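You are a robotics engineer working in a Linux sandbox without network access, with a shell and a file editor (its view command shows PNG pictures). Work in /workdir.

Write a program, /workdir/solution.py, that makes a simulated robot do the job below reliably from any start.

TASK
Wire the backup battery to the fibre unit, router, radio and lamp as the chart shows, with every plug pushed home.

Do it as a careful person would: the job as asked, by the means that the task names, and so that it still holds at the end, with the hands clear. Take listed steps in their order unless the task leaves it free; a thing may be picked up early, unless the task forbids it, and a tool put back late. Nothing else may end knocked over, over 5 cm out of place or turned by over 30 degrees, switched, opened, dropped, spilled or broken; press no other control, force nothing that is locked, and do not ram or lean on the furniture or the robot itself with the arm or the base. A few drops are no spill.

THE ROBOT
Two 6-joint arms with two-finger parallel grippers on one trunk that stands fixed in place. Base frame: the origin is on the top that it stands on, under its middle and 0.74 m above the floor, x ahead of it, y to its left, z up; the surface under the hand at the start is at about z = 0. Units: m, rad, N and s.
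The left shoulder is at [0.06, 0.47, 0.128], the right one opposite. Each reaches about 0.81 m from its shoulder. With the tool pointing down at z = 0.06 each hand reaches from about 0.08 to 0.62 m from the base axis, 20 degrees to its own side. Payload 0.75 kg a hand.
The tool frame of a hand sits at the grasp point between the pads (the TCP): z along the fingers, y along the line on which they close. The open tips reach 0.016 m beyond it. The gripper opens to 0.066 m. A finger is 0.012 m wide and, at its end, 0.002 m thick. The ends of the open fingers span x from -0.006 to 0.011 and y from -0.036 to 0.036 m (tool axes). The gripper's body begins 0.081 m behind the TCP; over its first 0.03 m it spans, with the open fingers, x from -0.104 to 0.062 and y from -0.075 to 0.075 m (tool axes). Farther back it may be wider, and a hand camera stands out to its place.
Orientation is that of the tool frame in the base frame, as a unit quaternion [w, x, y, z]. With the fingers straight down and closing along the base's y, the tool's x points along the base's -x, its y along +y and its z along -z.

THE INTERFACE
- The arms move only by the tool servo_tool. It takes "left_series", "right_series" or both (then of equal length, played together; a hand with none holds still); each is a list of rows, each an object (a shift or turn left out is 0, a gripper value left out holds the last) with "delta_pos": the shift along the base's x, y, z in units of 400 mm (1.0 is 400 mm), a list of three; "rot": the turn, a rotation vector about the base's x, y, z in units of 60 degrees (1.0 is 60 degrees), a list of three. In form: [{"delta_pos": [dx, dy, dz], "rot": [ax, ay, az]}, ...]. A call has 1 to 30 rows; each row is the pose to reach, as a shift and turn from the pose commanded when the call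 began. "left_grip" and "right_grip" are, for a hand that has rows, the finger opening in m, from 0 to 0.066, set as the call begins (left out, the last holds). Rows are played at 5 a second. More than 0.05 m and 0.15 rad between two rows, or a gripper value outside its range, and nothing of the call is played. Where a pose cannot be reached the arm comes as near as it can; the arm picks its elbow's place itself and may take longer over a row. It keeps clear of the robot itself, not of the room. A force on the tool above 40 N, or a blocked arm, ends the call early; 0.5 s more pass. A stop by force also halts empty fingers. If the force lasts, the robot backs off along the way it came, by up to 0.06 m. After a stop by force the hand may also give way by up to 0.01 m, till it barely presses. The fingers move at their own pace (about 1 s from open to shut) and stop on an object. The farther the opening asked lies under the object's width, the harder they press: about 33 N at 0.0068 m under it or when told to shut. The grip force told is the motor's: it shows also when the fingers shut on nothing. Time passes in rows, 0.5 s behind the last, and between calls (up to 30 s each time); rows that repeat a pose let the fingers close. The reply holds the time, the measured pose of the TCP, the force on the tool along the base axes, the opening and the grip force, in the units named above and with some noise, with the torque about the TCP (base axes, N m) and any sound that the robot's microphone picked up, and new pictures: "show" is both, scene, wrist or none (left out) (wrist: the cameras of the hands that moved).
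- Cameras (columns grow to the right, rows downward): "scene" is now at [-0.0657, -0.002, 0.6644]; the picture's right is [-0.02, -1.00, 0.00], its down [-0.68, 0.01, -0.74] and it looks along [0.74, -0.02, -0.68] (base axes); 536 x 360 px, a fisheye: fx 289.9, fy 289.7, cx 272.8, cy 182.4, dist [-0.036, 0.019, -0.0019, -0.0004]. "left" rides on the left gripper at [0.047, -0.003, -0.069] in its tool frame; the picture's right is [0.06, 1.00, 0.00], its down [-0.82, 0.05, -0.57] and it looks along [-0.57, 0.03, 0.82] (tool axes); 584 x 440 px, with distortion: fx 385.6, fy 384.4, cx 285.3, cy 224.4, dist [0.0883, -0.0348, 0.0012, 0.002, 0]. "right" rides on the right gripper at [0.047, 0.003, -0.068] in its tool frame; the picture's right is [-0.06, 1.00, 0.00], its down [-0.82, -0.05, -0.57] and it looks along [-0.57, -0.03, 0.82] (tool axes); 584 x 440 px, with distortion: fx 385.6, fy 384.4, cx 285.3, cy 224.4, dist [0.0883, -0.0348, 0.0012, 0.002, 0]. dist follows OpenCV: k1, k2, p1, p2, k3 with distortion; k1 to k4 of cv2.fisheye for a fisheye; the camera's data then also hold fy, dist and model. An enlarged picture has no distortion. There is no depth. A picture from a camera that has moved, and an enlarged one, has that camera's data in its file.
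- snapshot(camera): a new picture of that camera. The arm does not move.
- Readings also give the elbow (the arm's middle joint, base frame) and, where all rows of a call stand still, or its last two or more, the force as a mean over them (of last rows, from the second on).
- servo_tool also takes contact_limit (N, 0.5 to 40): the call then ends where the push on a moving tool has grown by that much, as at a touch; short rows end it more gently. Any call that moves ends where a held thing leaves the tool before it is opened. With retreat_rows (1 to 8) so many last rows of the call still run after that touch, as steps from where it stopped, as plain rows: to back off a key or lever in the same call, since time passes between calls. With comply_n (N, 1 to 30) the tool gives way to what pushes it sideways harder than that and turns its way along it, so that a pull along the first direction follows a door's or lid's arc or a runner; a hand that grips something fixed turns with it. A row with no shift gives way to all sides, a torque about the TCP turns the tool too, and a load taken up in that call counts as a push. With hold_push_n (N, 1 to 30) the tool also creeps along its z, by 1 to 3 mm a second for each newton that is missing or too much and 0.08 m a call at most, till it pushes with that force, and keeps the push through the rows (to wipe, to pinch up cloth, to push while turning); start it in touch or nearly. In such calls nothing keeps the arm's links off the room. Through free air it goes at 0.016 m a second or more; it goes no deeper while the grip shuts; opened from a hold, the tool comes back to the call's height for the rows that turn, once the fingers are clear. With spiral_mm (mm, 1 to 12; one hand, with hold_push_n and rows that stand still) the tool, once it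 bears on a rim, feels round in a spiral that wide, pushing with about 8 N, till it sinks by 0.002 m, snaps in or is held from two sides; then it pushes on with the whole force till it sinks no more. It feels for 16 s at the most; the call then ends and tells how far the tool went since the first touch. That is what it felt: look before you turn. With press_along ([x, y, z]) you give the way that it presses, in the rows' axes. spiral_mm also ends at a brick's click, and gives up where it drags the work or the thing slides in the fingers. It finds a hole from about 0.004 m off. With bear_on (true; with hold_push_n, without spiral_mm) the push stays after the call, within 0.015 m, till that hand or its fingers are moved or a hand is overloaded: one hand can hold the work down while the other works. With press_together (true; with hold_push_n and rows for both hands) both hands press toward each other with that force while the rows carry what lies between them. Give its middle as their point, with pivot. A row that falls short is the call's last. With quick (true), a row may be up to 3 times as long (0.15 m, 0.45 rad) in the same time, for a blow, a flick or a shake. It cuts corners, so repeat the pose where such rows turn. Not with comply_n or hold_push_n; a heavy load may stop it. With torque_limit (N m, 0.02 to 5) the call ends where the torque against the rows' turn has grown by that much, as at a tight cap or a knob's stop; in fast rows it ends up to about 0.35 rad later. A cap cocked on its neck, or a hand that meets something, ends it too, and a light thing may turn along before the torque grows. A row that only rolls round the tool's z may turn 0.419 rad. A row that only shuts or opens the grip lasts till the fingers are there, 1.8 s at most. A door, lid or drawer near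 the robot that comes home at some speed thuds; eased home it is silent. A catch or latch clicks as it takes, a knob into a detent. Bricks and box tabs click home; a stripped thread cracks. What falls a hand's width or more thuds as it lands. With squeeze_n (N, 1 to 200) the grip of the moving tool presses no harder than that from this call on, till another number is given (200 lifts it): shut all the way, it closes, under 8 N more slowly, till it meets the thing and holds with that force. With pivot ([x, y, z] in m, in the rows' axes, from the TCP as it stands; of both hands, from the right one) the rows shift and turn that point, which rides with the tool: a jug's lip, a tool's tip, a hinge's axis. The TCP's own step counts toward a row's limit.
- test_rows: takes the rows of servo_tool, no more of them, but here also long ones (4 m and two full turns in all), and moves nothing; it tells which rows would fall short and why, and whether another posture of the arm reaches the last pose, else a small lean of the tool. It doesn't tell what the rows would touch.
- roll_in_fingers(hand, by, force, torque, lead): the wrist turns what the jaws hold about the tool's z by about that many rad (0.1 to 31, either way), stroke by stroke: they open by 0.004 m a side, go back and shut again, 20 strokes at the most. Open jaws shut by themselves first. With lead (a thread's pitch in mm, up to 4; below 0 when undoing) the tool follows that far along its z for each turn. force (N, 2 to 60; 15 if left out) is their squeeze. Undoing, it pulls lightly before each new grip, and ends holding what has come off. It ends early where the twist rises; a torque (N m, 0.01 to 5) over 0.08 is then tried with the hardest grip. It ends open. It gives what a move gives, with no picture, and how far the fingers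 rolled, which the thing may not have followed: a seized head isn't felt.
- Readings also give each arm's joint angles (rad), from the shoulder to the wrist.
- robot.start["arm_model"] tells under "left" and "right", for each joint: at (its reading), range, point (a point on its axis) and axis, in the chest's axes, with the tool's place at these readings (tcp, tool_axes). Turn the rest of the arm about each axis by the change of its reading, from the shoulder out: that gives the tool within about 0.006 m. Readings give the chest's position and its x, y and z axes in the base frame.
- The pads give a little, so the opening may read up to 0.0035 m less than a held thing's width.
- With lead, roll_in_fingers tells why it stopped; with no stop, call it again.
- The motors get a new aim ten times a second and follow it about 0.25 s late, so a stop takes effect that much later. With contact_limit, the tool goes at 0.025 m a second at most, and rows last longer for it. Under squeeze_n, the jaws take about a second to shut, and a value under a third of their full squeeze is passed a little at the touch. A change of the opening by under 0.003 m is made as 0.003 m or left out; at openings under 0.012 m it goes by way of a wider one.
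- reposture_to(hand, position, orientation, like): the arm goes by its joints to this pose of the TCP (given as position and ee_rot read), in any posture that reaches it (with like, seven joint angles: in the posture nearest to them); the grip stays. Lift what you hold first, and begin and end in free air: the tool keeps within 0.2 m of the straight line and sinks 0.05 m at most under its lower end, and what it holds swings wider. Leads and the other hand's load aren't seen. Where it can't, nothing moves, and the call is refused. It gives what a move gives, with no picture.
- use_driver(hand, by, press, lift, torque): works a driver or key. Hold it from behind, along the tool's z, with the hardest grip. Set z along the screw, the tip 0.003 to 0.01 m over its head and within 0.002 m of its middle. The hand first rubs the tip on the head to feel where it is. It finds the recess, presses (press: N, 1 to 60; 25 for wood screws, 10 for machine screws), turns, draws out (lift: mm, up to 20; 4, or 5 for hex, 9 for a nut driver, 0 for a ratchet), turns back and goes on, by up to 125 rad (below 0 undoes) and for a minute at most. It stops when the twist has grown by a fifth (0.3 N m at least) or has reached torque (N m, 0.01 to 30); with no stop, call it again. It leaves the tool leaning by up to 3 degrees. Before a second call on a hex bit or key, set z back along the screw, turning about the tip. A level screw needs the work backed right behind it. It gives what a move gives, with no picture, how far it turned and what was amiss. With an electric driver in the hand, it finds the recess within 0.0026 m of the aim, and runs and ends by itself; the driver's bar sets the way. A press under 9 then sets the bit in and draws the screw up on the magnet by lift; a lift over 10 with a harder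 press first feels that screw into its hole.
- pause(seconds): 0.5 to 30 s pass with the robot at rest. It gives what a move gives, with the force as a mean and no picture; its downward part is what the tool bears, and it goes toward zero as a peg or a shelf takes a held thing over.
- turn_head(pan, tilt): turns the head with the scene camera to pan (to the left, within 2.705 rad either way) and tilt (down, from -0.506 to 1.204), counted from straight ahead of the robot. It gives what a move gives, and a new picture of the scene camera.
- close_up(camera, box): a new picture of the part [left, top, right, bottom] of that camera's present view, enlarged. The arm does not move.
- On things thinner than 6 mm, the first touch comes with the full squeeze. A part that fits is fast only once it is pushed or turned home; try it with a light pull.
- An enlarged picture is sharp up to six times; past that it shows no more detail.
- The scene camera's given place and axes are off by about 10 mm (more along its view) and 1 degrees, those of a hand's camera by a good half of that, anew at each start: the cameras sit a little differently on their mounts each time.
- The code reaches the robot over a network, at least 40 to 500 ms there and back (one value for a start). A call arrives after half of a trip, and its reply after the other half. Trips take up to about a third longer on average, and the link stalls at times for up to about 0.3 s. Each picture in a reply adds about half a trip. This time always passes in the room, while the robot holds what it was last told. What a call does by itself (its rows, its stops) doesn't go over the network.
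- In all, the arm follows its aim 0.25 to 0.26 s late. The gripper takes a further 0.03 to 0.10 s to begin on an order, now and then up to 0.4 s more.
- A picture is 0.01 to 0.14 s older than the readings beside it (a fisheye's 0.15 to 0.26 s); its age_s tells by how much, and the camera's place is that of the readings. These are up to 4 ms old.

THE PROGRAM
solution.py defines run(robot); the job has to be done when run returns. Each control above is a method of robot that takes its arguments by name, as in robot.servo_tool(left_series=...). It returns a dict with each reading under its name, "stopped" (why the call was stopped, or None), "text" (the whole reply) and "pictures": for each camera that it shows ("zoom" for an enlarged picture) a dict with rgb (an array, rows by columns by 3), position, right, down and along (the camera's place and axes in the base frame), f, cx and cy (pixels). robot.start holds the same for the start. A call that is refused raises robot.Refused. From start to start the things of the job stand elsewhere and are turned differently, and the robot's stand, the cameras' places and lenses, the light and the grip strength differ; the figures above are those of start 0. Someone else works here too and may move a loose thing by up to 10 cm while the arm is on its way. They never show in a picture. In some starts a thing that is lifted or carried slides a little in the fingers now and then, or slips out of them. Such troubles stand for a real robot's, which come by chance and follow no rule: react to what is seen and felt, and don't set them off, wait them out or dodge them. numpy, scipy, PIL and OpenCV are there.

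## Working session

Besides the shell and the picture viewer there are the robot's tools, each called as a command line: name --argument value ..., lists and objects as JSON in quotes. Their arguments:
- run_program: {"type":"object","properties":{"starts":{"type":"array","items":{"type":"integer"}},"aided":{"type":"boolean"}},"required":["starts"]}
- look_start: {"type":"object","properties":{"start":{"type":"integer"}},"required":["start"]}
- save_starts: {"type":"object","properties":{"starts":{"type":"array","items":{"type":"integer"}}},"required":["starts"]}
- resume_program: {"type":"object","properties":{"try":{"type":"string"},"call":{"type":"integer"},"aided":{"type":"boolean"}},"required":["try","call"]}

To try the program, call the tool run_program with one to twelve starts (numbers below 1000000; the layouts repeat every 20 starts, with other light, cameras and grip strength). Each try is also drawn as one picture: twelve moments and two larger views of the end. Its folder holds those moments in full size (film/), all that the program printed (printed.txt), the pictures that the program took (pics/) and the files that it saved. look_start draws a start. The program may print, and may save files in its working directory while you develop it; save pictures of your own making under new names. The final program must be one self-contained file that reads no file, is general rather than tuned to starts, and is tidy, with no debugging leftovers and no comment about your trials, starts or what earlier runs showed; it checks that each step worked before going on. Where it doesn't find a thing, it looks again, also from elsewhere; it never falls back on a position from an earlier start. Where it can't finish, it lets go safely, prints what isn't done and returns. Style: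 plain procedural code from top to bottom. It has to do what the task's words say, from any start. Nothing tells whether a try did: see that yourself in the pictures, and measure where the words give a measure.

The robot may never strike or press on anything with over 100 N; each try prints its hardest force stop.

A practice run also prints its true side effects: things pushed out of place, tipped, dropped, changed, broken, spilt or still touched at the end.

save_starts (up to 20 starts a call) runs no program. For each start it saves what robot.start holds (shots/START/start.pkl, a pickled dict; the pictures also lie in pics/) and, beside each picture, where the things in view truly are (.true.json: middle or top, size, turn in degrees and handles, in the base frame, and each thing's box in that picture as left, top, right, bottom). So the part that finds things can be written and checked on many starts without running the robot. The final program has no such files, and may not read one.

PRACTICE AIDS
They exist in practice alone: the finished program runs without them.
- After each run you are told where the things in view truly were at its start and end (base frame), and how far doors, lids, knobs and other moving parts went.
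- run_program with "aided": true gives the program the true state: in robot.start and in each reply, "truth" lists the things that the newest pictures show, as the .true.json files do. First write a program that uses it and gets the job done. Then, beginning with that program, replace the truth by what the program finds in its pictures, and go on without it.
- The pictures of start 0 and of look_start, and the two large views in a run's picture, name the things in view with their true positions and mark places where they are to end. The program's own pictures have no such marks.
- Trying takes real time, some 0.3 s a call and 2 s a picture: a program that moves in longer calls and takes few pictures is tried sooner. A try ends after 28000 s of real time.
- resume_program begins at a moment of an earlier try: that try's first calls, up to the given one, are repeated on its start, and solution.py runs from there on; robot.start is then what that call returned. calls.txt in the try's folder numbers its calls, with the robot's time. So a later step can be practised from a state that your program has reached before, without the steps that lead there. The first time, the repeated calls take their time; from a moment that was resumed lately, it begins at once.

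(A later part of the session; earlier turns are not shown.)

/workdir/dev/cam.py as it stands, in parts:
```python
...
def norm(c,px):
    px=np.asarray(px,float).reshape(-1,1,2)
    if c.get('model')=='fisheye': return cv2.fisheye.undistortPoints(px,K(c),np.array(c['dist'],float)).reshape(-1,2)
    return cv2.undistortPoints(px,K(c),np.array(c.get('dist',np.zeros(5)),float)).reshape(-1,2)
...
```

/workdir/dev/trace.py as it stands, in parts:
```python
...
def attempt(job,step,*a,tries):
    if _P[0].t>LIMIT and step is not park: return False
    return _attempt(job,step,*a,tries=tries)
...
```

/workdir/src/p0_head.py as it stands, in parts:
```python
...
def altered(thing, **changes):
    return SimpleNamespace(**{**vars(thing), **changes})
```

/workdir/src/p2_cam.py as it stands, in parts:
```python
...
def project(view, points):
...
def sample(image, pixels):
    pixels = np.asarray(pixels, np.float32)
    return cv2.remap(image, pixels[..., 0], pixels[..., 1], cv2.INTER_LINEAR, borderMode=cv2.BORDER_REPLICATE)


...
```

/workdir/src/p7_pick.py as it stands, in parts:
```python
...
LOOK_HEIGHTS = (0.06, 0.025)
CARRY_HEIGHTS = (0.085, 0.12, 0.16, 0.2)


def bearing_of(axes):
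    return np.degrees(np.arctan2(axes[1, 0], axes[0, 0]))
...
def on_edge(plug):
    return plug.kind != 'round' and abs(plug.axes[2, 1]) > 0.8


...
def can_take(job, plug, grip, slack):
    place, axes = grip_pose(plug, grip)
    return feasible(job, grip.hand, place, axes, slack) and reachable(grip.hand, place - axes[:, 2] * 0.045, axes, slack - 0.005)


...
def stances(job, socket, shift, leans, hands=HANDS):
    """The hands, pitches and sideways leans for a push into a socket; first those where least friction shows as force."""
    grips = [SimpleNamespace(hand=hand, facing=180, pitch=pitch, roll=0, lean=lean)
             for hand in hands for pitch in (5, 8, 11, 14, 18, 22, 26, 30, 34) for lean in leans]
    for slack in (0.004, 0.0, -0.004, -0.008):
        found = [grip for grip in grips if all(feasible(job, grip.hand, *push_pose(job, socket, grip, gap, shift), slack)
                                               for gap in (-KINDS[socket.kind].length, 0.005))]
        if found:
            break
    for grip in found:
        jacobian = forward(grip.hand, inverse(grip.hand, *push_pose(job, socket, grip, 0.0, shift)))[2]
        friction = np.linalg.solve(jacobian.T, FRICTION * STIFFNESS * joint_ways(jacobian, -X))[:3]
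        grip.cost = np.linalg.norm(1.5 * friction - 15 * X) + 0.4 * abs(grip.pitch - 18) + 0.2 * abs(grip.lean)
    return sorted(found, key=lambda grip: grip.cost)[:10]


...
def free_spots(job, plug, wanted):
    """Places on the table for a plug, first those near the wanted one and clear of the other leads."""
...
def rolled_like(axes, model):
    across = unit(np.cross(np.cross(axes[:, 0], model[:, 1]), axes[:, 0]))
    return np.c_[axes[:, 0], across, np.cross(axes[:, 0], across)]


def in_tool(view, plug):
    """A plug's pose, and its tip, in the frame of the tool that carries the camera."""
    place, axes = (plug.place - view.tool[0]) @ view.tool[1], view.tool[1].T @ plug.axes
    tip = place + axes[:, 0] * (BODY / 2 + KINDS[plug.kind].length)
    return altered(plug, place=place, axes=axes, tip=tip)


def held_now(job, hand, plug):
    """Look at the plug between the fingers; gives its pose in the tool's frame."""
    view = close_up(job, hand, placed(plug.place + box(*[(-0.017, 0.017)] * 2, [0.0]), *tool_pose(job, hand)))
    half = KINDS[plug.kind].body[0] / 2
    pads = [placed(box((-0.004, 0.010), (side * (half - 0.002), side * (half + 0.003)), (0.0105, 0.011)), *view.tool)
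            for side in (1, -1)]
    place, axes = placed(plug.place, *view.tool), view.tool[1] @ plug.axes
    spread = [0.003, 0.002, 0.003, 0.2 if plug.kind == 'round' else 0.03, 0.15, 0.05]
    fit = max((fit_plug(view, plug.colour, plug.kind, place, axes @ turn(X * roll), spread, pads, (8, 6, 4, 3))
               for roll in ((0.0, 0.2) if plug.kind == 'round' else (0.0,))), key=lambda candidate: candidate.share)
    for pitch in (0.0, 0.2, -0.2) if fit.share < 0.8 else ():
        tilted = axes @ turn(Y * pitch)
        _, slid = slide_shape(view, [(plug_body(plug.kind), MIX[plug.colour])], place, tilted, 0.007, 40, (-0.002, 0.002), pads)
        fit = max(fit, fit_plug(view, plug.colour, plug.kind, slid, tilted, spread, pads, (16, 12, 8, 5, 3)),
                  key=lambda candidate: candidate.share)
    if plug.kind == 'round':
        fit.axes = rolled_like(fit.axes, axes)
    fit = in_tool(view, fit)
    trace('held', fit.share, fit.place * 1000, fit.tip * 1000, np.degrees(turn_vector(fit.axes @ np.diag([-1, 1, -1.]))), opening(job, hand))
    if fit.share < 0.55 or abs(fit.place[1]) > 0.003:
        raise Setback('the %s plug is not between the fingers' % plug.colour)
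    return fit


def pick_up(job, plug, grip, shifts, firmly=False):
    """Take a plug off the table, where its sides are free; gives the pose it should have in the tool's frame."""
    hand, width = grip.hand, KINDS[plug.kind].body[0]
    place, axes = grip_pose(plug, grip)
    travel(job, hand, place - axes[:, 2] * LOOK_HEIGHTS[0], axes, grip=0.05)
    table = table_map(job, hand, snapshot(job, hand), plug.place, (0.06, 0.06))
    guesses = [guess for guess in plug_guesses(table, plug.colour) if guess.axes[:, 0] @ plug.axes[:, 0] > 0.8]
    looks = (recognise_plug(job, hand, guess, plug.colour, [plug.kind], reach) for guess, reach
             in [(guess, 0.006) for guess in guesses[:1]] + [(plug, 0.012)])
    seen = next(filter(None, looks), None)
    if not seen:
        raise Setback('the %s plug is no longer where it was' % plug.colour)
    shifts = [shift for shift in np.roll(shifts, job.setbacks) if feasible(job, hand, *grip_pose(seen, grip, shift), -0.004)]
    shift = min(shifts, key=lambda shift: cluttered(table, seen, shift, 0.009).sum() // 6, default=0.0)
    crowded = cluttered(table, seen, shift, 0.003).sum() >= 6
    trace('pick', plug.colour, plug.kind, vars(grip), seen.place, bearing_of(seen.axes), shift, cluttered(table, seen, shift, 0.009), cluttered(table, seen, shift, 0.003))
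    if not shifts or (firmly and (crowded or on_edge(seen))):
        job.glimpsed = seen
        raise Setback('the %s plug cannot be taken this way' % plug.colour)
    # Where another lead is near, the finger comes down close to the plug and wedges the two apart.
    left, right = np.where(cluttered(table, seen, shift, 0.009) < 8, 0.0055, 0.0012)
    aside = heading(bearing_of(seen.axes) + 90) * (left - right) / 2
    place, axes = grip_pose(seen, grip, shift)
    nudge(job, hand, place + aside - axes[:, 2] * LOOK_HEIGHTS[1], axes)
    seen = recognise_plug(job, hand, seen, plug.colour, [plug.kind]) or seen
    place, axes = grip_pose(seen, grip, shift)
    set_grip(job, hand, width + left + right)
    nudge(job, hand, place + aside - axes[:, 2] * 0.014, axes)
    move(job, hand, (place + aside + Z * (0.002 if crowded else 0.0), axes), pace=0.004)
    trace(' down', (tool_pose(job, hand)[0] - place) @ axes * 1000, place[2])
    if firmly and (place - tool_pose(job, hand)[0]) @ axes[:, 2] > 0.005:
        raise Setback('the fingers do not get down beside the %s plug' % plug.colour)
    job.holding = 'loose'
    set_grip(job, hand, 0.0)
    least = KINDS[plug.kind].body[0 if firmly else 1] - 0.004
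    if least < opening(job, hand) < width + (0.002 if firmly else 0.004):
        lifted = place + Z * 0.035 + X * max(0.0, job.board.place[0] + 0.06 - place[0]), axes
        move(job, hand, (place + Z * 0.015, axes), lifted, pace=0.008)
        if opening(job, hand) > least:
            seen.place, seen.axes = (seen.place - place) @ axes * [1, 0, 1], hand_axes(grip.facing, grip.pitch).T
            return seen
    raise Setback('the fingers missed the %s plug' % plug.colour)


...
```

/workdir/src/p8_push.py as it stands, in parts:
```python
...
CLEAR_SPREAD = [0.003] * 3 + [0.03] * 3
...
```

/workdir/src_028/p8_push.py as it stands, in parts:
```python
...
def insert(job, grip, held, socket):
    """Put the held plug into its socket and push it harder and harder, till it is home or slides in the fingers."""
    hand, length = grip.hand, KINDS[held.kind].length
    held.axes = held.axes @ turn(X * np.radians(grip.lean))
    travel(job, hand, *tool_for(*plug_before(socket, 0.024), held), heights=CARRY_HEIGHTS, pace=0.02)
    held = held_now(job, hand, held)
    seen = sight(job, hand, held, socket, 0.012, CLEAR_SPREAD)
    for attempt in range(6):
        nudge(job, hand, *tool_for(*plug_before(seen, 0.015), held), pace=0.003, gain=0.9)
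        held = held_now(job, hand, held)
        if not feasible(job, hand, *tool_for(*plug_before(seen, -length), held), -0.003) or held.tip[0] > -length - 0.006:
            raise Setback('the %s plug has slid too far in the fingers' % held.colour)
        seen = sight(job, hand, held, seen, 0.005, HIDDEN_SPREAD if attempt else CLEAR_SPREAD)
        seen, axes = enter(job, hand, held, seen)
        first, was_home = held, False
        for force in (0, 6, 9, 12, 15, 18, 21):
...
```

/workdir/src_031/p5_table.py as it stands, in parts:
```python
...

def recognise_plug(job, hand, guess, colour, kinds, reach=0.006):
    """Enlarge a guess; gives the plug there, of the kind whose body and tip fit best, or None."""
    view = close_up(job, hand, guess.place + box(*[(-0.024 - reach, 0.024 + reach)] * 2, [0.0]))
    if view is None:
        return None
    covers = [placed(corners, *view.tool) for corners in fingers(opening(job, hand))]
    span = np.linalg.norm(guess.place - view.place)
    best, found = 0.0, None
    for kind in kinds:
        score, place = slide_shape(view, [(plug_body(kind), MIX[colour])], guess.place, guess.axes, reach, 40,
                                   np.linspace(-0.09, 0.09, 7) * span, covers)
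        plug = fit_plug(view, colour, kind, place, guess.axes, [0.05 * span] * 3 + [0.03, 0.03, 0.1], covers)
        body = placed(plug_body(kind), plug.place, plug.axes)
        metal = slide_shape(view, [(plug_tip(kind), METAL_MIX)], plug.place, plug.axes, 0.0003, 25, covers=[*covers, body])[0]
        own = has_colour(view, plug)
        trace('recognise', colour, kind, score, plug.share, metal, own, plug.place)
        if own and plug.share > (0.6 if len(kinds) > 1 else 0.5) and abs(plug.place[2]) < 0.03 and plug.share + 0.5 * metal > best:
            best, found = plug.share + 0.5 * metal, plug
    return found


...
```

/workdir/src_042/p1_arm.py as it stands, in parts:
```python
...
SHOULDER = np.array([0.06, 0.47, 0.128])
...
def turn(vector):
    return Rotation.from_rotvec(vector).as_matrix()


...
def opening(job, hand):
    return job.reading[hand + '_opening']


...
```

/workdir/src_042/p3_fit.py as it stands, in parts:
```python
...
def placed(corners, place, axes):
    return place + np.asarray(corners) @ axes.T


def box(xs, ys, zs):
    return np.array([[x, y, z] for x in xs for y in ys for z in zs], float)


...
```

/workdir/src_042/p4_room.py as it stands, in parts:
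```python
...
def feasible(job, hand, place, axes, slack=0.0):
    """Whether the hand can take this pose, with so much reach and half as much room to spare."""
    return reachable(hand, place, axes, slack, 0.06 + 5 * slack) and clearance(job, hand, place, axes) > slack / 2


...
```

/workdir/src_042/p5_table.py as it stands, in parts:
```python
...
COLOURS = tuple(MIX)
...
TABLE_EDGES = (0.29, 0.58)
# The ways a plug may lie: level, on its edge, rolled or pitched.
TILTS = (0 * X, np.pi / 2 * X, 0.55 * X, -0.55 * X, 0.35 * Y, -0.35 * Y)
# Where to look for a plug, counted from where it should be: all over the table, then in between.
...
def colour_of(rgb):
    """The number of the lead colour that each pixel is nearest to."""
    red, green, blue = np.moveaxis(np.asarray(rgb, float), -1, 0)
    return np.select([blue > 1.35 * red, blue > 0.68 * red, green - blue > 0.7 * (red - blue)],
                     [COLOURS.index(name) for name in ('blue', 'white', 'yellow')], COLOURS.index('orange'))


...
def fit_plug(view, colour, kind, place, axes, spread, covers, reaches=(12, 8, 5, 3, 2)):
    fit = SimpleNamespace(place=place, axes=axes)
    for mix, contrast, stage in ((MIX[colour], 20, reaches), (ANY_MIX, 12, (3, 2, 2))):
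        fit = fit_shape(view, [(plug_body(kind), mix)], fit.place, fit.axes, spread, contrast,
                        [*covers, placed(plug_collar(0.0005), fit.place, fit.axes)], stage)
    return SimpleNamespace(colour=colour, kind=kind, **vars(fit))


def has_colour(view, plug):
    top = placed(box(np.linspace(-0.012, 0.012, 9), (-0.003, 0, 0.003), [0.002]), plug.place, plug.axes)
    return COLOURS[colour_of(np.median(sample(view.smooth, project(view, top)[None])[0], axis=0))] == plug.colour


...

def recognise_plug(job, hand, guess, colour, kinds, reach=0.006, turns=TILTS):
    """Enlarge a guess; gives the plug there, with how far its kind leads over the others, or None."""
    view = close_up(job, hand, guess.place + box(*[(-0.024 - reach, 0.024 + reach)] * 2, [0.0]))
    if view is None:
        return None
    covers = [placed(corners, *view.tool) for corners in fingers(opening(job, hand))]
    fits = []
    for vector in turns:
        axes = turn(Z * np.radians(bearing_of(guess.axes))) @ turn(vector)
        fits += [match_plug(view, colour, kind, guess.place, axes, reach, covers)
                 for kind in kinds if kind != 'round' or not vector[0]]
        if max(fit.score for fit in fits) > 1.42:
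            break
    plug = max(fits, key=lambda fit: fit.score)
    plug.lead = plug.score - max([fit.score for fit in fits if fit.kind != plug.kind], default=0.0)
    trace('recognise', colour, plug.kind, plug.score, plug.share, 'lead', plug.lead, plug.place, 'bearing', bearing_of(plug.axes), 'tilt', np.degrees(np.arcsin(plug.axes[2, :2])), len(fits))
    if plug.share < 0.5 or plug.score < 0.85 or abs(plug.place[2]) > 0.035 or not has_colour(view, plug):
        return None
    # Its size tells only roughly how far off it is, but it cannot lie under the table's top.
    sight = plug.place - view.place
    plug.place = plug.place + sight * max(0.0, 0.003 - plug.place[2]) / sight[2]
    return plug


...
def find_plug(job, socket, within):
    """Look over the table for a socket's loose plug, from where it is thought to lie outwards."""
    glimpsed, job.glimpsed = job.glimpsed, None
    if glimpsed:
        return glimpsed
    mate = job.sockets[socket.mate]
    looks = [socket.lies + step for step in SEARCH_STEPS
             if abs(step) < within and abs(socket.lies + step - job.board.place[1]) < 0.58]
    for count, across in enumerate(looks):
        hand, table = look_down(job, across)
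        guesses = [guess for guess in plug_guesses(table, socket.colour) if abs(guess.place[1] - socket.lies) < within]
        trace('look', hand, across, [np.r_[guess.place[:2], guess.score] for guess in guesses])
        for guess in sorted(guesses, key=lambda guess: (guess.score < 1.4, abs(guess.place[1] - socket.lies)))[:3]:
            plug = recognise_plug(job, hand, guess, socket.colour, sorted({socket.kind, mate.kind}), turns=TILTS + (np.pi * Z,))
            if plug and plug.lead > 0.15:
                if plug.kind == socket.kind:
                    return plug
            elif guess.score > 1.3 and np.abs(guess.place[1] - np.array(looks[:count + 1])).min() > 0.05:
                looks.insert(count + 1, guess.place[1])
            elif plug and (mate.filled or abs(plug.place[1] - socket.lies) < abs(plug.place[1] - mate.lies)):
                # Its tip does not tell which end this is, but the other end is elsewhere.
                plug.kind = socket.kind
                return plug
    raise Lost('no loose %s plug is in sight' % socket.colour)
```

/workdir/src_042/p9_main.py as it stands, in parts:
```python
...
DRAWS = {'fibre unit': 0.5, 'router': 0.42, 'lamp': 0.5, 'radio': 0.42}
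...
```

```bash
cd /workdir && cat src/p8_push.py src/p9_main.py; cat dev/b.sh; cat dev/trace.py
```

```text
# ---------------------------------------------------------------- pushing a plug into its socket

# How far a socket may be from where it is thought to be: seen whole, and seen half hidden by the plug.
CLEAR_SPREAD = [0.003] * 3 + [0.03] * 3
HIDDEN_SPREAD = [0.00001, 0.002, 0.002] + [0.0002] * 3
HOME_GAP = 0.0007
# The sideways force (N) that each push adds for every metre that the fingers are off the socket's axis, and its limit.
STEERING, MOST_ASIDE = 1200.0, 5.0


def sight(job, hand, plug, socket, reach, spread):
    """Look at the socket past a plug, given in the tool's frame; gives the socket as seen, and how the plug stands to it."""
    view = close_up(job, hand, placed(box([0.0], *[(-0.011 - reach, 0.011 + reach)] * 2), socket.place, socket.axes))
    if view is None:
        raise Setback('the socket of the %s is out of view' % socket.name)
    pose = placed(plug.place, *view.tool), view.tool[1] @ plug.axes
    covers = ([placed(corners, *view.tool) for corners in fingers(opening(job, hand))]
              + [placed(corners, *pose) for corners in (plug_body(plug.kind), plug_tip(plug.kind))])
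    parts, inwards, ray = socket_parts(socket.kind), socket.axes[:, 0], unit(socket.place - view.place)
    if spread is CLEAR_SPREAD:
        fit = fit_socket(view, socket, reach, covers)
    else:
        _, place = slide_shape(view, parts, socket.place, socket.axes, reach, 40, covers=covers)
        place = place - ray * ((place - socket.place) @ inwards) / (ray @ inwards)
        fit = fit_shape(view, parts, place, socket.axes, spread, 10, covers)
    seen = altered(socket, **vars(fit))
    seen.ray = ray @ seen.axes
    seen.miss = (placed([BODY / 2 + KINDS[plug.kind].length, 0, 0], *pose) - seen.place) @ seen.axes
    seen.slant = pose[1][:, 0] @ seen.axes
    # Once the tip is in the hole, the upper rim of the body tells how far it has yet to go.
    half = KINDS[plug.kind].body[1] / 2
    rim = (placed([BODY / 2, 0, half], *pose) - seen.place) @ seen.axes
    seen.gap = (rim[2] - half) * seen.ray[0] / seen.ray[2] - rim[0]
    trace(' sight', seen.share, 'miss', seen.miss * 1000, 'gap', seen.gap * 1000, np.degrees(turn_vector(seen.axes.T @ pose[1])), 'at', seen.place * 1000, np.degrees(turn_vector(seen.axes @ INWARDS)), 'F', job.reading[hand + '_contact_force'])
    if seen.share < 0.35:
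        raise Setback('the socket of the %s is not in sight' % socket.name)
    return seen


def pose_before(job, hand, held, socket, gap):
    """The tool pose that puts the held plug's tip at a gap from the socket, leant about the tip if the arm needs it."""
    place, axes = tool_for(*plug_before(socket, gap), held)
    tip = placed(held.tip, place, axes)
    for _ in range(2):
        axes = lean_to_reach(job, hand, tip - axes @ held.tip, axes)
    return tip - axes @ held.tip, axes


def tip_from(job, hand, held, socket):
    """Where the readings put the held plug's tip, in the socket's axes."""
    return (placed(held.tip, *tool_pose(job, hand)) - socket.place) @ socket.axes


def press(job, hand, held, socket, push, aside=(0.0, 0.0)):
    """Aim the joints so that the tip, on the socket's axis, bears in and aside with these forces; gives whether it may."""
    place, axes = tool_for(*plug_before(socket, -tip_from(job, hand, held, socket)[0] - 0.0001 * min(push, 10)), held)
    joints = inverse(hand, place, axes)
    jacobian, force = forward(hand, joints)[2], socket.axes @ np.r_[push, aside]
    job.way[hand] = joint_ways(jacobian, socket.axes[:, 0])
    torques = jacobian.T @ np.r_[force, np.cross(axes @ held.tip, force)]
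    aim = joints + SAG + job.trim[hand] + FRICTION * job.way[hand] + torques / STIFFNESS
    try:
        play(job, hand, list(np.linspace(job.aim[hand], aim, 5)[1:]) + [aim])
    except Setback:
        if 'left the tool' in job.reading['stopped']:
            raise
        trace('press stopped', push, job.reading['stopped'][:70])
        return False
    return True


def check_hold(job, hand, held, socket):
    """Look at the held plug again, and make sure that it can be pushed home as it is held."""
    held, length = held_now(job, hand, held), KINDS[held.kind].length
    place, axes = tool_for(*plug_before(socket, -length), held)
    deep_enough = held.place[2] < (0.018 if held.kind == 'round' else 0.0195)
    if not deep_enough or held.tip[0] > -length - 0.006 or not feasible(job, hand, place, axes, -0.01):
        raise Setback('the %s plug sits badly in the fingers' % held.colour)
    return held


def approach(job, hand, held, socket, deeper):
    """Bring the tip up to the hole in short steps, looking after each; gives the plug as held and the socket as seen."""
    behind, _, above = (job.mount[hand].place - held.tip) @ held.axes
    clear = np.clip(-0.014 * behind / above, 0.018, 0.045)
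    travel(job, hand, *pose_before(job, hand, held, socket, clear + 0.012), heights=CARRY_HEIGHTS, pace=0.02)
    held, seen = held_now(job, hand, held), socket
    for gap, reach in ((clear + 0.006, 0.012), (clear, 0.005)):
        nudge(job, hand, *pose_before(job, hand, held, seen, gap), pace=0.002, gain=0.8)
        seen = sight(job, hand, held, seen, reach, CLEAR_SPREAD)
    socket.place, socket.axes = seen.place, seen.axes
    held = check_hold(job, hand, held, seen)
    seen.place = seen.place + seen.axes @ seen.ray * deeper / seen.ray[0]
    for gap, gain in ((0.7 * clear, 0.6), (0.011, 0.5), (0.007, 0.35), (0.003, 0.3)):
        nudge(job, hand, *pose_before(job, hand, held, seen, gap), pace=0.001 if gap < 0.012 else 0.002, gain=gain)
        seen = sight(job, hand, held, seen, 0.004, HIDDEN_SPREAD)
    move(job, hand, pose_before(job, hand, held, seen, -0.0015), pace=0.001)
    return held, seen


def settle_on_tip(seen):
    """A tip that is in the hole shows how far along the line of sight the socket truly is."""
    shift = seen.ray * seen.miss[2] / seen.ray[2]
    seen.place, seen.miss = seen.place + seen.axes @ shift, seen.miss - shift


def drive_in(job, hand, held, seen):
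    """Push harder and harder, steering the plug straight; gives the socket as seen at the end."""
    now, length = held, KINDS[held.kind].length
    aside, was_home, allowed = np.zeros(2), False, True
    for push in range(5, 27, 3):
        now = held_now(job, hand, now)
        seen = sight(job, hand, now, seen, 0.003, HIDDEN_SPREAD)
        seen.inside = min(seen.miss[0], length - seen.gap) > 0.28 * length
        seen.home = was_home and seen.gap < HOME_GAP
        slid = (held.place - now.place) @ held.axes[:, 0]
        trace('drive', push - 3, aside, seen.inside, 'slid', slid * 1000)
        trace_state(job, held=held, seen=seen)
        if seen.home or slid > 0.002 or not allowed or push > 23:
            break
        if seen.inside:
            settle_on_tip(seen)
        elif push > 14 or np.linalg.norm(seen.miss[1:]) > (0.003 if push == 5 else 0.0016):
            break
        was_home = seen.inside and seen.gap < HOME_GAP
        grip_off = seen.miss[1:] - (BODY / 2 + length - PUSH_GRIP) * seen.slant[1:]
        aside = np.clip(aside - STEERING * grip_off * (not was_home), -MOST_ASIDE, MOST_ASIDE)
        allowed = press(job, hand, held, seen, push, aside)
    return seen


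def insert(job, grip, held, socket):
    """Put the held plug into its socket, push it as far as the grip allows, and let go."""
    hand, deeper = grip.hand, SOCKETS[socket.name][2]
    held.axes = held.axes @ turn(X * np.radians(grip.lean))
    socket.axes, socket.hand = job.tilt[hand] @ job.board.axes @ INWARDS, hand
    for _ in range(5):
        held, seen = approach(job, hand, held, socket, deeper)
        job.holding, socket.filled = 'plugged', True
        seen = drive_in(job, hand, held, seen)
        press(job, hand, held, seen, 0.0)
        if seen.inside:
            socket.pushes = 2 if seen.home else 0
            return let_go(job, hand)
        # The tip stood on the plate, which shows how far off the plate truly is.
        deeper += np.clip(seen.miss[0] - 0.0005, -0.0007, 0.0007)
        job.holding, socket.filled = 'loose', False
        move(job, hand, pose_before(job, hand, held, seen, 0.015), pace=0.003)
    raise Setback('the %s plug does not find the hole of the %s' % (held.colour, socket.name))


def inspect(job, socket):
    """Look at a socket with the empty hand; gives it as seen, with the plug that sits in it, or None if none does."""
    hand, kind, colour = socket.hand, socket.kind, socket.colour
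    grip = stances(job, socket, COLLAR_GRIP, LEANS, [hand])[0]
    place, axes = push_pose(job, socket, grip, -KINDS[kind].length, COLLAR_GRIP)
    travel(job, hand, place - axes[:, 2] * 0.025, axes, grip=0.036, heights=CARRY_HEIGHTS)
    home, axes = plug_before(socket, 0.002 - KINDS[kind].length)
    view = close_up(job, hand, placed(box(*[(-0.026, 0.026)] * 2, [0.0]), home, axes))
    covers = [placed(corners, *view.tool) for corners in fingers(opening(job, hand))]
    plug = SimpleNamespace(share=0.0)
    for cocked in (0 * Y, -0.15 * Y, 0.15 * Z, -0.15 * Z, 0.15 * Y):
        _, place = slide_shape(view, [(plug_body(kind), MIX[colour])], home, axes @ turn(cocked), 0.011, 40,
                               np.linspace(-0.008, 0.008, 5), covers)
        fit = fit_plug(view, colour, kind, place, axes @ turn(cocked), [0.004] * 3 + [0.03, 0.07, 0.07], covers)
        plug = max(plug, fit, key=lambda candidate: candidate.share)
        if plug.share > 0.85:
            break
    plug.axes = rolled_like(plug.axes, axes)
    tip = (placed([BODY / 2 + KINDS[kind].length, 0, 0], plug.place, plug.axes) - socket.place) @ axes
    trace('inspect', socket.name, vars(grip), plug.share, tip * 1000, np.degrees(turn_vector(axes.T @ plug.axes)))
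    if plug.share < 0.5 or np.abs(tip[1:]).max() > 0.01 or not has_colour(view, plug):
        return None
    seen = sight(job, hand, in_tool(view, plug), socket, 0.007, HIDDEN_SPREAD)
    if abs(seen.miss[1]) > 0.002 or abs(seen.miss[2]) > 0.004:
        return None
    settle_on_tip(seen)
    seen.plug, seen.grip = plug, grip
    return seen


def push_from_behind(job, seen):
    """Shut the fingers on the collar of a plug that is not yet home, and push on the back of its body."""
    hand, inwards = seen.hand, seen.axes[:, 0]
    collar = placed(COLLAR_GRIP * X, seen.plug.place, seen.plug.axes)
    straight = altered(seen.plug, place=collar - inwards * COLLAR_GRIP, axes=seen.axes)
    place, axes = grip_pose(straight, altered(seen.grip, roll=seen.grip.lean), COLLAR_GRIP)
    place = place + axes[:, 2] * 0.001
    set_grip(job, hand, 0.03)
    move(job, hand, (place - inwards * 0.01 - axes[:, 2] * 0.015, axes), (place - inwards * 0.01, axes), pace=0.004)
    for short in (0.006, 0.003, 0.0, 0.0, 0.0, 0.0):
        nudge(job, hand, place - inwards * short, axes, pace=0.001, gain=0.5)
        if np.linalg.norm(tool_pose(job, hand)[0] - place) < 0.002:
            break
    held = in_tool(SimpleNamespace(tool=tool_pose(job, hand)), straight)
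    job.holding = 'plugged'
    set_grip(job, hand, 0.0)
    trace('behind', opening(job, hand), (tool_pose(job, hand)[0] - place) @ seen.axes * 1000)
    trace_state(job, held=held, seen=seen)
    if not 0.004 < opening(job, hand) < 0.0085:
        raise Setback('the fingers missed the collar of the %s plug' % held.colour)
    aside = np.zeros(2)
    for push in (6, 10, 14, 17, 20, 23, 26):
        trace(' behind', push, tip_from(job, hand, held, seen) * 1000, aside, job.reading[hand + '_contact_force'])
        aside = np.clip(aside - STEERING * tip_from(job, hand, held, seen)[1:] * [0.7, 0.3], -MOST_ASIDE, MOST_ASIDE)
        if not press(job, hand, held, seen, push, aside):
            break
    trace(' behind end', tip_from(job, hand, held, seen) * 1000, job.reading[hand + '_contact_force'])
    press(job, hand, held, seen, 0.0)
    let_go(job, hand, 0.026)


# ---------------------------------------------------------------- reading the chart

# The chart's colours, as parts of its paper's white. Each row has a port, a lead's stripe and a device's label.
STRIPES = {'yellow': (0.97, 0.83, 0.2), 'blue': (0.22, 0.38, 0.8), 'white': (1.02, 1.02, 1.05), 'orange': (1.0, 0.52, 0.2)}
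LABELS = {'fibre unit': (1.02, 1.02, 1.05), 'router': (0.18, 0.18, 0.2), 'radio': (0.85, 0.24, 0.22), 'lamp': (0.22, 0.55, 0.38)}
PORT_COLUMN = (0.47, 0.5, 0.55)


def best_order(rows):
    """For each cell, the best sum that gives each row one name of its own, and the number of that order."""
    sums = np.array([sum(rows[name][row] for row, name in enumerate(order)) for order in permutations(rows)])
    return sums.max(0), sums.argmax(0)


def match_chart(job, view):
    """Lay four rows over the chart, at all places and slants; gives the best match and its rows."""
    best = (0.0, None)
    for slant in np.linspace(-0.12, 0.12, 7):
        across, height = np.meshgrid(np.arange(-0.2, 0.22, 0.004), np.arange(0.44, 0.08, -0.001))
        height = height + slant * across
        points = np.stack([-0.19 - 0.36 * (height - 0.26), across, height], -1)
        rgb = sample(view.smooth, project(view, placed(points, job.board.place, job.board.axes)))
        rgb = rgb / np.percentile(rgb[110:250, 35:70], 70, axis=(0, 1))

        def rows(colour, size, aside, pitch):
            likeness = cv2.blur(np.exp(-((rgb - colour) ** 2).sum(-1) / 0.08), size)
            return [np.roll(likeness, (-row * pitch, -aside), (0, 1))[30:170, 25:80] for row in range(4)]

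        for pitch in range(39, 49):
            leads, lead_order = best_order({name: rows(colour, (20, 3), 0, pitch) for name, colour in STRIPES.items()})
            devices, device_order = best_order({name: rows(colour, (6, 24), 25, pitch) for name, colour in LABELS.items()})
            total = (leads + devices + sum(rows(PORT_COLUMN, (5, 40), -24, pitch))) / 12
            cell = np.unravel_index(total.argmax(), total.shape)
            if total[cell] > best[0]:
                best = (total[cell], list(zip(PORTS, list(permutations(STRIPES))[lead_order[cell]],
                                              list(permutations(LABELS))[device_order[cell]])))
    return best


def read_chart(job):
    """Gives the chart's rows: port, colour of the lead and device."""
    middle = placed([-0.19, 0.01, 0.26], job.board.place, job.board.axes)
    for hand, across in (('left', 0.30), ('right', 0.30), ('left', 0.24), ('right', 0.24)):
        travel(job, hand, *aim_camera(job, hand, np.array([0.49, across * SIDE[hand], 0.25]), middle, 40 * SIDE[hand]),
               grip=0.066, heights=(0.2,))
        score, rows = match_chart(job, snapshot(job, hand))
        trace('chart', score, rows)
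        if score > 0.55:
            return rows
    raise Setback('the chart cannot be read')


# ---------------------------------------------------------------- the job

# How far to the side each device's plug is laid at first.
DRAWS = {'fibre unit': 0.5, 'router': 0.42, 'lamp': 0.5, 'radio': 0.42}


def recover(job):
    """After a setback, lay down or leave what the hand holds, and draw the hand back."""
    hand = job.busy
    for _ in range(3) if hand else ():
        try:
            place, axes = tool_pose(job, hand)
            if job.holding == 'loose' and opening(job, hand) > 0.002:
                clear = place + X * max(0.0, job.board.place[0] + 0.1 - place[0])
                move(job, hand, (clear, axes), (np.r_[clear[:2], min(place[2], 0.022)], axes), pace=0.008)
            elif job.holding == 'plugged':
                move(job, hand, (place, axes))
            return let_go(job, hand, max(0.032, opening(job, hand)))
        except (Setback, job.robot.Refused):
            job.holding = None
            if tool_pose(job, hand)[0][2] > 0.06:
                with suppress(job.robot.Refused):
                    renew_command(job, hand)


def attempt(job, step, *arguments, tries):
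    """Try a step till it says that it is done; gives whether it is."""
    job.glimpsed = None
    for _ in range(tries):
        try:
            if step(job, *arguments):
                return True
        except (Setback, job.robot.Refused) as setback:
            print('Setback:', setback)
            trace('SETBACK', setback)
            job.setbacks += 1
            recover(job)
            if isinstance(setback, Lost):
                break
    return False


def draw_aside(job, device):
    """Draw a lead by its device end to that side of the table, which brings its other end clear of the far side's leads."""
    side, port = np.sign(device.across), job.sockets[device.mate]
    far = [0.2, 0.6 * side, 0.125] if SIDE[port.stances[0].hand] == side else [0.2, 0.54 * side, 0.085]
    plug = find_plug(job, device, 0.31)
    device.lies = plug.place[1]
    spots = free_spots(job, plug, placed([0.09, DRAWS[device.name] * side, 0], job.board.place, job.board.axes))
    device.lies = shift_plug(job, plug, spots, wrap(180 + 10 * side - bearing_of(plug.axes)),
                             placed(far, job.board.place, job.board.axes))
    port.lies = job.board.place[1] + 0.1 * side
    return True


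def lay_ready(job, plug, socket):
    """Lay a plug down before its socket, so that the hand that is to push it in can take it."""
    side = SIDE[socket.stances[0].hand]
    shoulder, spots = SHOULDER * [1, side, 0], free_spots(job, plug, socket.place + 0.11 * X)
    # The lead may draw the plug off its spot, and turn it back; so each time it is turned farther.
    good = [cell for cell in spots if all(pushing_grip(job, lying(plug.kind, cell + 0.03 * unit(cell - shoulder), turned), socket, 0.012)
                                          for turned in (180, 180 + 22 * side))]
    nearer = sorted(spots[::3], key=lambda cell: np.linalg.norm(cell - shoulder))
    turn_by = wrap(180 + 35 * side - bearing_of(plug.axes)) + 25 * side * (socket.lays % 3)
    socket.lays += 1
    socket.lies = shift_plug(job, plug, good + nearer, turn_by)
    socket.tried = False


def connect(job, socket):
    """Take the next step towards a plug that is home in this socket; gives whether it is seen to be."""
    trace('== connect', socket.name, job.reading['time_s'])
    trace_state(job)
    if socket.filled:
        seen = inspect(job, socket)
        # A plug that two hard pushes have moved no farther stands at its stop.
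        if seen and seen.gap < HOME_GAP * (1 + min(socket.pushes, 2) / 2):
            return True
        job.changes += 1
        if seen:
            push_from_behind(job, seen)
            socket.pushes += 1
            return False
        socket.filled, socket.pushes = False, 0
    job.changes += 1
    try:
        plug = find_plug(job, socket, 1.2)
    except Lost:
        # It may sit in its socket after all; the next round looks there again.
        socket.filled = socket.hand is not None
        raise
    # Where the last try went wrong from the place where the plug lay, it is first laid elsewhere.
    level = lying(plug.kind, plug.place, bearing_of(plug.axes))
    grip = None if socket.tried or on_edge(plug) else pushing_grip(job, level, socket, 0.008)
    socket.lies = plug.place[1]
    if grip:
        socket.tried = True
        held = held_now(job, grip.hand, pick_up(job, plug, grip, [PUSH_GRIP], firmly=True))
        socket.lies = socket.place[1]
        insert(job, grip, held, socket)
    else:
        lay_ready(job, plug, socket)
    return False


def survey(job):
    """Learn the cameras, find the sockets and give each its lead from the chart."""
    calibrate_cameras(job)
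    find_board(job)
    find_sockets(job)
    for port, colour, device in read_chart(job):
        for socket, mate in ((job.sockets[port], device), (job.sockets[device], port)):
            vars(socket).update(colour=colour, mate=mate, hand=None, tried=False, pushes=0, lays=0)
            socket.lies = job.board.place[1] + (0.3 * np.sign(socket.across) if mate == port else 0.0)
            socket.stances = stances(job, socket, PUSH_GRIP, LEANS if socket.kind == 'round' else [0])
            trace(socket.name, colour, [(grip.hand, grip.pitch, grip.lean) for grip in socket.stances])
    return True


def run(robot):
    job = new_job(robot)
    for hand in HANDS:
        take_command(job, hand, *park_pose(hand))
    undone = list(SOCKETS)
    if attempt(job, survey, tries=2):
        trace_state(job)
        for name in DRAWS:
            attempt(job, draw_aside, job.sockets[name], tries=3)
        order = [job.sockets[name] for name in ('USB B', 'USB A', '9 V', '12 V', 'router', 'fibre unit', 'radio', 'lamp')]
        # Handling one lead can loosen another, so the last round is one in which nothing had to be touched.
        for _ in range(4):
            job.changes = 0
            undone = [socket.name for socket in order if not attempt(job, connect, socket, tries=10)]
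            if not job.changes:
                break
    for hand in HANDS:
        attempt(job, park, hand, tries=1)
    print('Not done: the plugs of ' + ', '.join(undone) if undone else 'All eight plugs are home.')
#!/bin/bash
cd /workdir; cat src/p*.py "${@/#/dev/}" > solution.py; python3 -c "exec(open('solution.py').read())" && (python3 -m pyflakes solution.py 2>/dev/null | head; true)

import pickle as _pickle, copy as _copy
class _Proxy:
    def __init__(self,robot,first=0):
        self._r=robot; self.start=robot.start; self.Refused=robot.Refused; self.n=first; self.t=robot.start.get('time_s',0); self.job=None; self.log=[]
    def __getattr__(self,k):
        f=getattr(self._r,k)
        def call(**kw):
            self.n+=1; r=f(**kw); self.t=r.get('time_s',self.t)
            if r.get('truth'):
                with open('truth.txt','a') as g: g.write('%d '%self.n+'; '.join('%s %s y%d t%d h%d'%(t['name'].replace(' plug',''),t['centre'],t['yaw'],t['tilt'],1000*(t['foot_top_z'][1]-t['foot_top_z'][0])) for t in r['truth'] if 'plug' in t['name'])+'\n')
            return r
        return call
_P=[None]
def _fmt(a):
    if isinstance(a,(float,np.floating)): return '%.4g'%a if abs(a)>=0.1 else '%.3f'%a
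    if isinstance(a,(np.ndarray,list,tuple)): return '['+' '.join(_fmt(b) for b in a)+']'
    return str(a)
def trace(*a):
    p=_P[0]
    with open('trace.txt','a') as f: f.write('%d %.0f '%(p.n,p.t)+' '.join(_fmt(b) for b in a)+'\n')
def trace_state(job,**kw):
    d={k:v for k,v in vars(job).items() if k not in('robot','reading','lens')}; d['reading']={k:v for k,v in job.reading.items() if k!='pictures'}
    d['lens']={h:SimpleNamespace(**{**vars(v),'rgb':np.zeros((440,584,0)),'smooth':None}) for h,v in job.lens.items()}
    _pickle.dump((d,kw),open('job_%d.pkl'%_P[0].n,'wb'))
def trace_servo(job,hand):
    r=job.reading
    with open('servo.txt','a') as f: f.write(' '.join('%.5f'%v for v in np.r_[_P[0].n,SIDE[hand],bool(r['stopped']),job.aim[hand],joints_now(job,hand),r[hand+'_contact_force'],r[hand+'_moment'],job.way[hand],job.trim[hand]])+'\n')
_new_job=new_job
def new_job(robot):
    _P[0]=_Proxy(robot); return _new_job(_P[0])
def load(robot,run,n):
    import glob
    d,kw=_pickle.load(open(glob.glob('/workdir/runs/%s*/job_%d.pkl'%(run,n))[0],'rb')); _P[0]=_Proxy(robot,n)
    return SimpleNamespace(**d,robot=_P[0]),SimpleNamespace(**kw)
_attempt=attempt
def attempt(job,step,*a,tries):
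    if _P[0].t>LIMIT and step is not park: return False
    return _attempt(job,step,*a,tries=tries)
LIMIT=2600
```

```bash
cd /workdir && python3 - <<'E'
import re
def sub(f,a,b):
    s=open('src/'+f).read(); assert s.count(a)==1,(f,a,s.count(a)); open('src/'+f,'w').write(s.replace(a,b))
# 3, 4, 8
sub('p5_table.py',"""# The ways a plug may lie: level, on its edge, rolled or pitched.
TILTS = (0 * X, np.pi / 2 * X, 0.55 * X, -0.55 * X, 0.35 * Y, -0.35 * Y)""",
"""# The ways a plug may lie: level, on its edge, rolled, pitched or turned about.
TILTS = (0 * X, np.pi / 2 * X, 0.55 * X, -0.55 * X, 0.35 * Y, -0.35 * Y, np.pi * Z)""")
sub('p5_table.py',"""    top = placed(box(np.linspace(-0.012, 0.012, 9), (-0.003, 0, 0.003), [0.002]), plug.place, plug.axes)
    return COLOURS[colour_of(np.median(sample(view.smooth, project(view, top)[None])[0], axis=0))] == plug.colour""",
"""    \"\"\"Whether enough of the plug shows its colour; another lead may lie over it.\"\"\"
    middle = placed(box(np.linspace(-0.012, 0.012, 9), np.linspace(-0.005, 0.005, 7), (-0.002, 0.002)), plug.place, plug.axes)
    return np.mean(colour_of(sample(view.smooth, project(view, middle)[None])) == COLOURS.index(plug.colour)) > 0.35""")
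sub('p5_table.py',"def recognise_plug(job, hand, guess, colour, kinds, reach=0.006, turns=TILTS):","def recognise_plug(job, hand, guess, colour, kinds, reach=0.006):")
sub('p5_table.py',"    for vector in turns:","    for vector in TILTS:")
sub('p5_table.py',"""    # Its size tells only roughly how far off it is, but it cannot lie under the table's top.
    sight = plug.place - view.place
    plug.place = plug.place + sight * max(0.0, 0.003 - plug.place[2]) / sight[2]
""","""    # From afar its size tells only roughly how far off it is, but it cannot lie under the table's top.
    ray = plug.place - view.place
    if np.linalg.norm(ray) > 0.2:
        plug.place = plug.place + ray * max(0.0, 0.003 - plug.place[2]) / ray[2]
""")
sub('p5_table.py',", sorted({socket.kind, mate.kind}), turns=TILTS + (np.pi * Z,))",", sorted({socket.kind, mate.kind}))")
# 6
sub('p7_pick.py',"for pitch in (5, 8, 11, 14, 18, 22, 26, 30, 34)","for pitch in (10, 12, 14, 18, 22, 26, 30, 34)")
sub('p8_push.py',"""    if not deep_enough or held.tip[0] > -length - 0.006 or not feasible(job, hand, place, axes, -0.01):""",
"""    leans_back = held.axes[2, 0] > np.sin(np.radians(6.5))
    if not (deep_enough and leans_back and held.tip[0] < -length - 0.006 and feasible(job, hand, place, axes, -0.01)):""")
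# 7
sub('p8_push.py',"""    held, seen = held_now(job, hand, held), socket
    for gap, reach in ((clear + 0.006, 0.012), (clear, 0.005)):""",
"""    held = held_now(job, hand, held)
    seen = altered(socket, place=sight(job, hand, held, socket, 0.022, CLEAR_SPREAD).place)
    for gap, reach in ((clear + 0.006, 0.01), (clear, 0.005)):""")
# 5
sub('p7_pick.py',"""    if plug.kind == 'round':
        fit.axes = rolled_like(fit.axes, axes)
    fit = in_tool(view, fit)""",
"""    if plug.kind == 'round':
        fit.axes = rolled_like(fit.axes, axes)
    elif fit.share < 0.9 and opening(job, hand) > ACROSS_CORNERS:
        spread[3] = 0.15
        fit = max([fit] + [fit_plug(view, plug.colour, plug.kind, place, axes @ turn(X * roll), spread, pads)
                           for roll in (0.3, -0.3, 0.6, -0.6)], key=lambda candidate: candidate.share)
    fit = in_tool(view, fit)""")
sub('p7_pick.py',"""CARRY_HEIGHTS = (0.085, 0.12, 0.16, 0.2)
""","""CARRY_HEIGHTS = (0.085, 0.12, 0.16, 0.2)
# Above this opening, the fingers hold a flat plug rolled, by two opposite edges.
ACROSS_CORNERS = 0.0174
""")
sub('p7_pick.py',"""def pick_up(job, plug, grip, shifts, firmly=False):""",
"""def rolled_to_meet(job, plug, grip):
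    \"\"\"The grip, rolled as far as the arm can to meet the sides of a flat plug that does not lie level.\"\"\"
    roll = np.degrees(np.arctan(plug.axes[2, 1] / plug.axes[2, 2])) * np.cos(np.radians(grip.facing))
    if plug.kind == 'round' or plug.share < 0.9 or abs(roll - grip.roll) < 12:
        return grip
    grips = [altered(grip, roll=roll) for roll in np.linspace(np.clip(roll, -30, 30), grip.roll, 5)]
    return next((grip for grip in grips if can_take(job, plug, grip, 0.0)), grip)


def pick_up(job, plug, grip, shifts, firmly=False):""")
sub('p7_pick.py',"""    shifts = [shift for shift in np.roll(shifts, job.setbacks)""",
"""    if firmly:
        grip = rolled_to_meet(job, seen, grip)
    shifts = [shift for shift in np.roll(shifts, job.setbacks)""")
sub('p7_pick.py',"""    if not shifts or (firmly and (crowded or on_edge(seen))):""",
"""    if not shifts or seen.axes[:, 0] @ plug.axes[:, 0] < 0.5 or (firmly and (crowded or on_edge(seen))):""")
sub('p7_pick.py',"""    seen = recognise_plug(job, hand, seen, plug.colour, [plug.kind]) or seen
""","""    nearer = recognise_plug(job, hand, seen, plug.colour, [plug.kind])
    if nearer and nearer.axes[:, 0] @ seen.axes[:, 0] > 0.5:
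        seen = nearer
""")
sub('p7_pick.py',"""Z * (0.002 if crowded else 0.0), axes)""","""Z * (0.002 if crowded else -0.001 if firmly else 0.0), axes)""")
sub('p7_pick.py',"""width + (0.002 if firmly else 0.004):""","""width + (0.0025 if firmly else 0.004):""")
# 2
sub('p9_main.py',"""    shoulder, spots = SHOULDER * [1, side, 0], free_spots(job, plug, socket.place + 0.11 * X)
""","""    shoulder, wanted = SHOULDER * [1, side, 0], socket.place + 0.11 * X
    if side * plug.place[1] < 0:
        # It lies on the other hand's side, and changes hands in the middle.
        wanted[1] = side * min(side * wanted[1], 0.08)
    spots = free_spots(job, plug, wanted)
""")
# 1
sub('p9_main.py',"""        for name in DRAWS:
            attempt(job, draw_aside, job.sockets[name], tries=3)
        order = [job.sockets[name] for name in ('USB B', 'USB A', '9 V', '12 V', 'router', 'fibre unit', 'radio', 'lamp')]
""","""        for device in [job.sockets[name] for name in DRAWS]:
            attempt(job, draw_aside, device, tries=3)
            attempt(job, connect, job.sockets[device.mate], tries=10)
        order = [job.sockets[name] for name in ('radio', 'lamp', 'router', 'fibre unit', '9 V', '12 V', 'USB A', 'USB B')]
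""")
E
dev/b.sh trace.py; grep -h "held" runs/042_start2[0-9]*/trace.txt | awk '{print $NF}' | sort | uniq -c | sort -k2 | tr '\n' ';'
```

```text
    382 0.011;      3 0.015;    298 0.016;      1 0.017;     18 0.018;      2 0.019;
```

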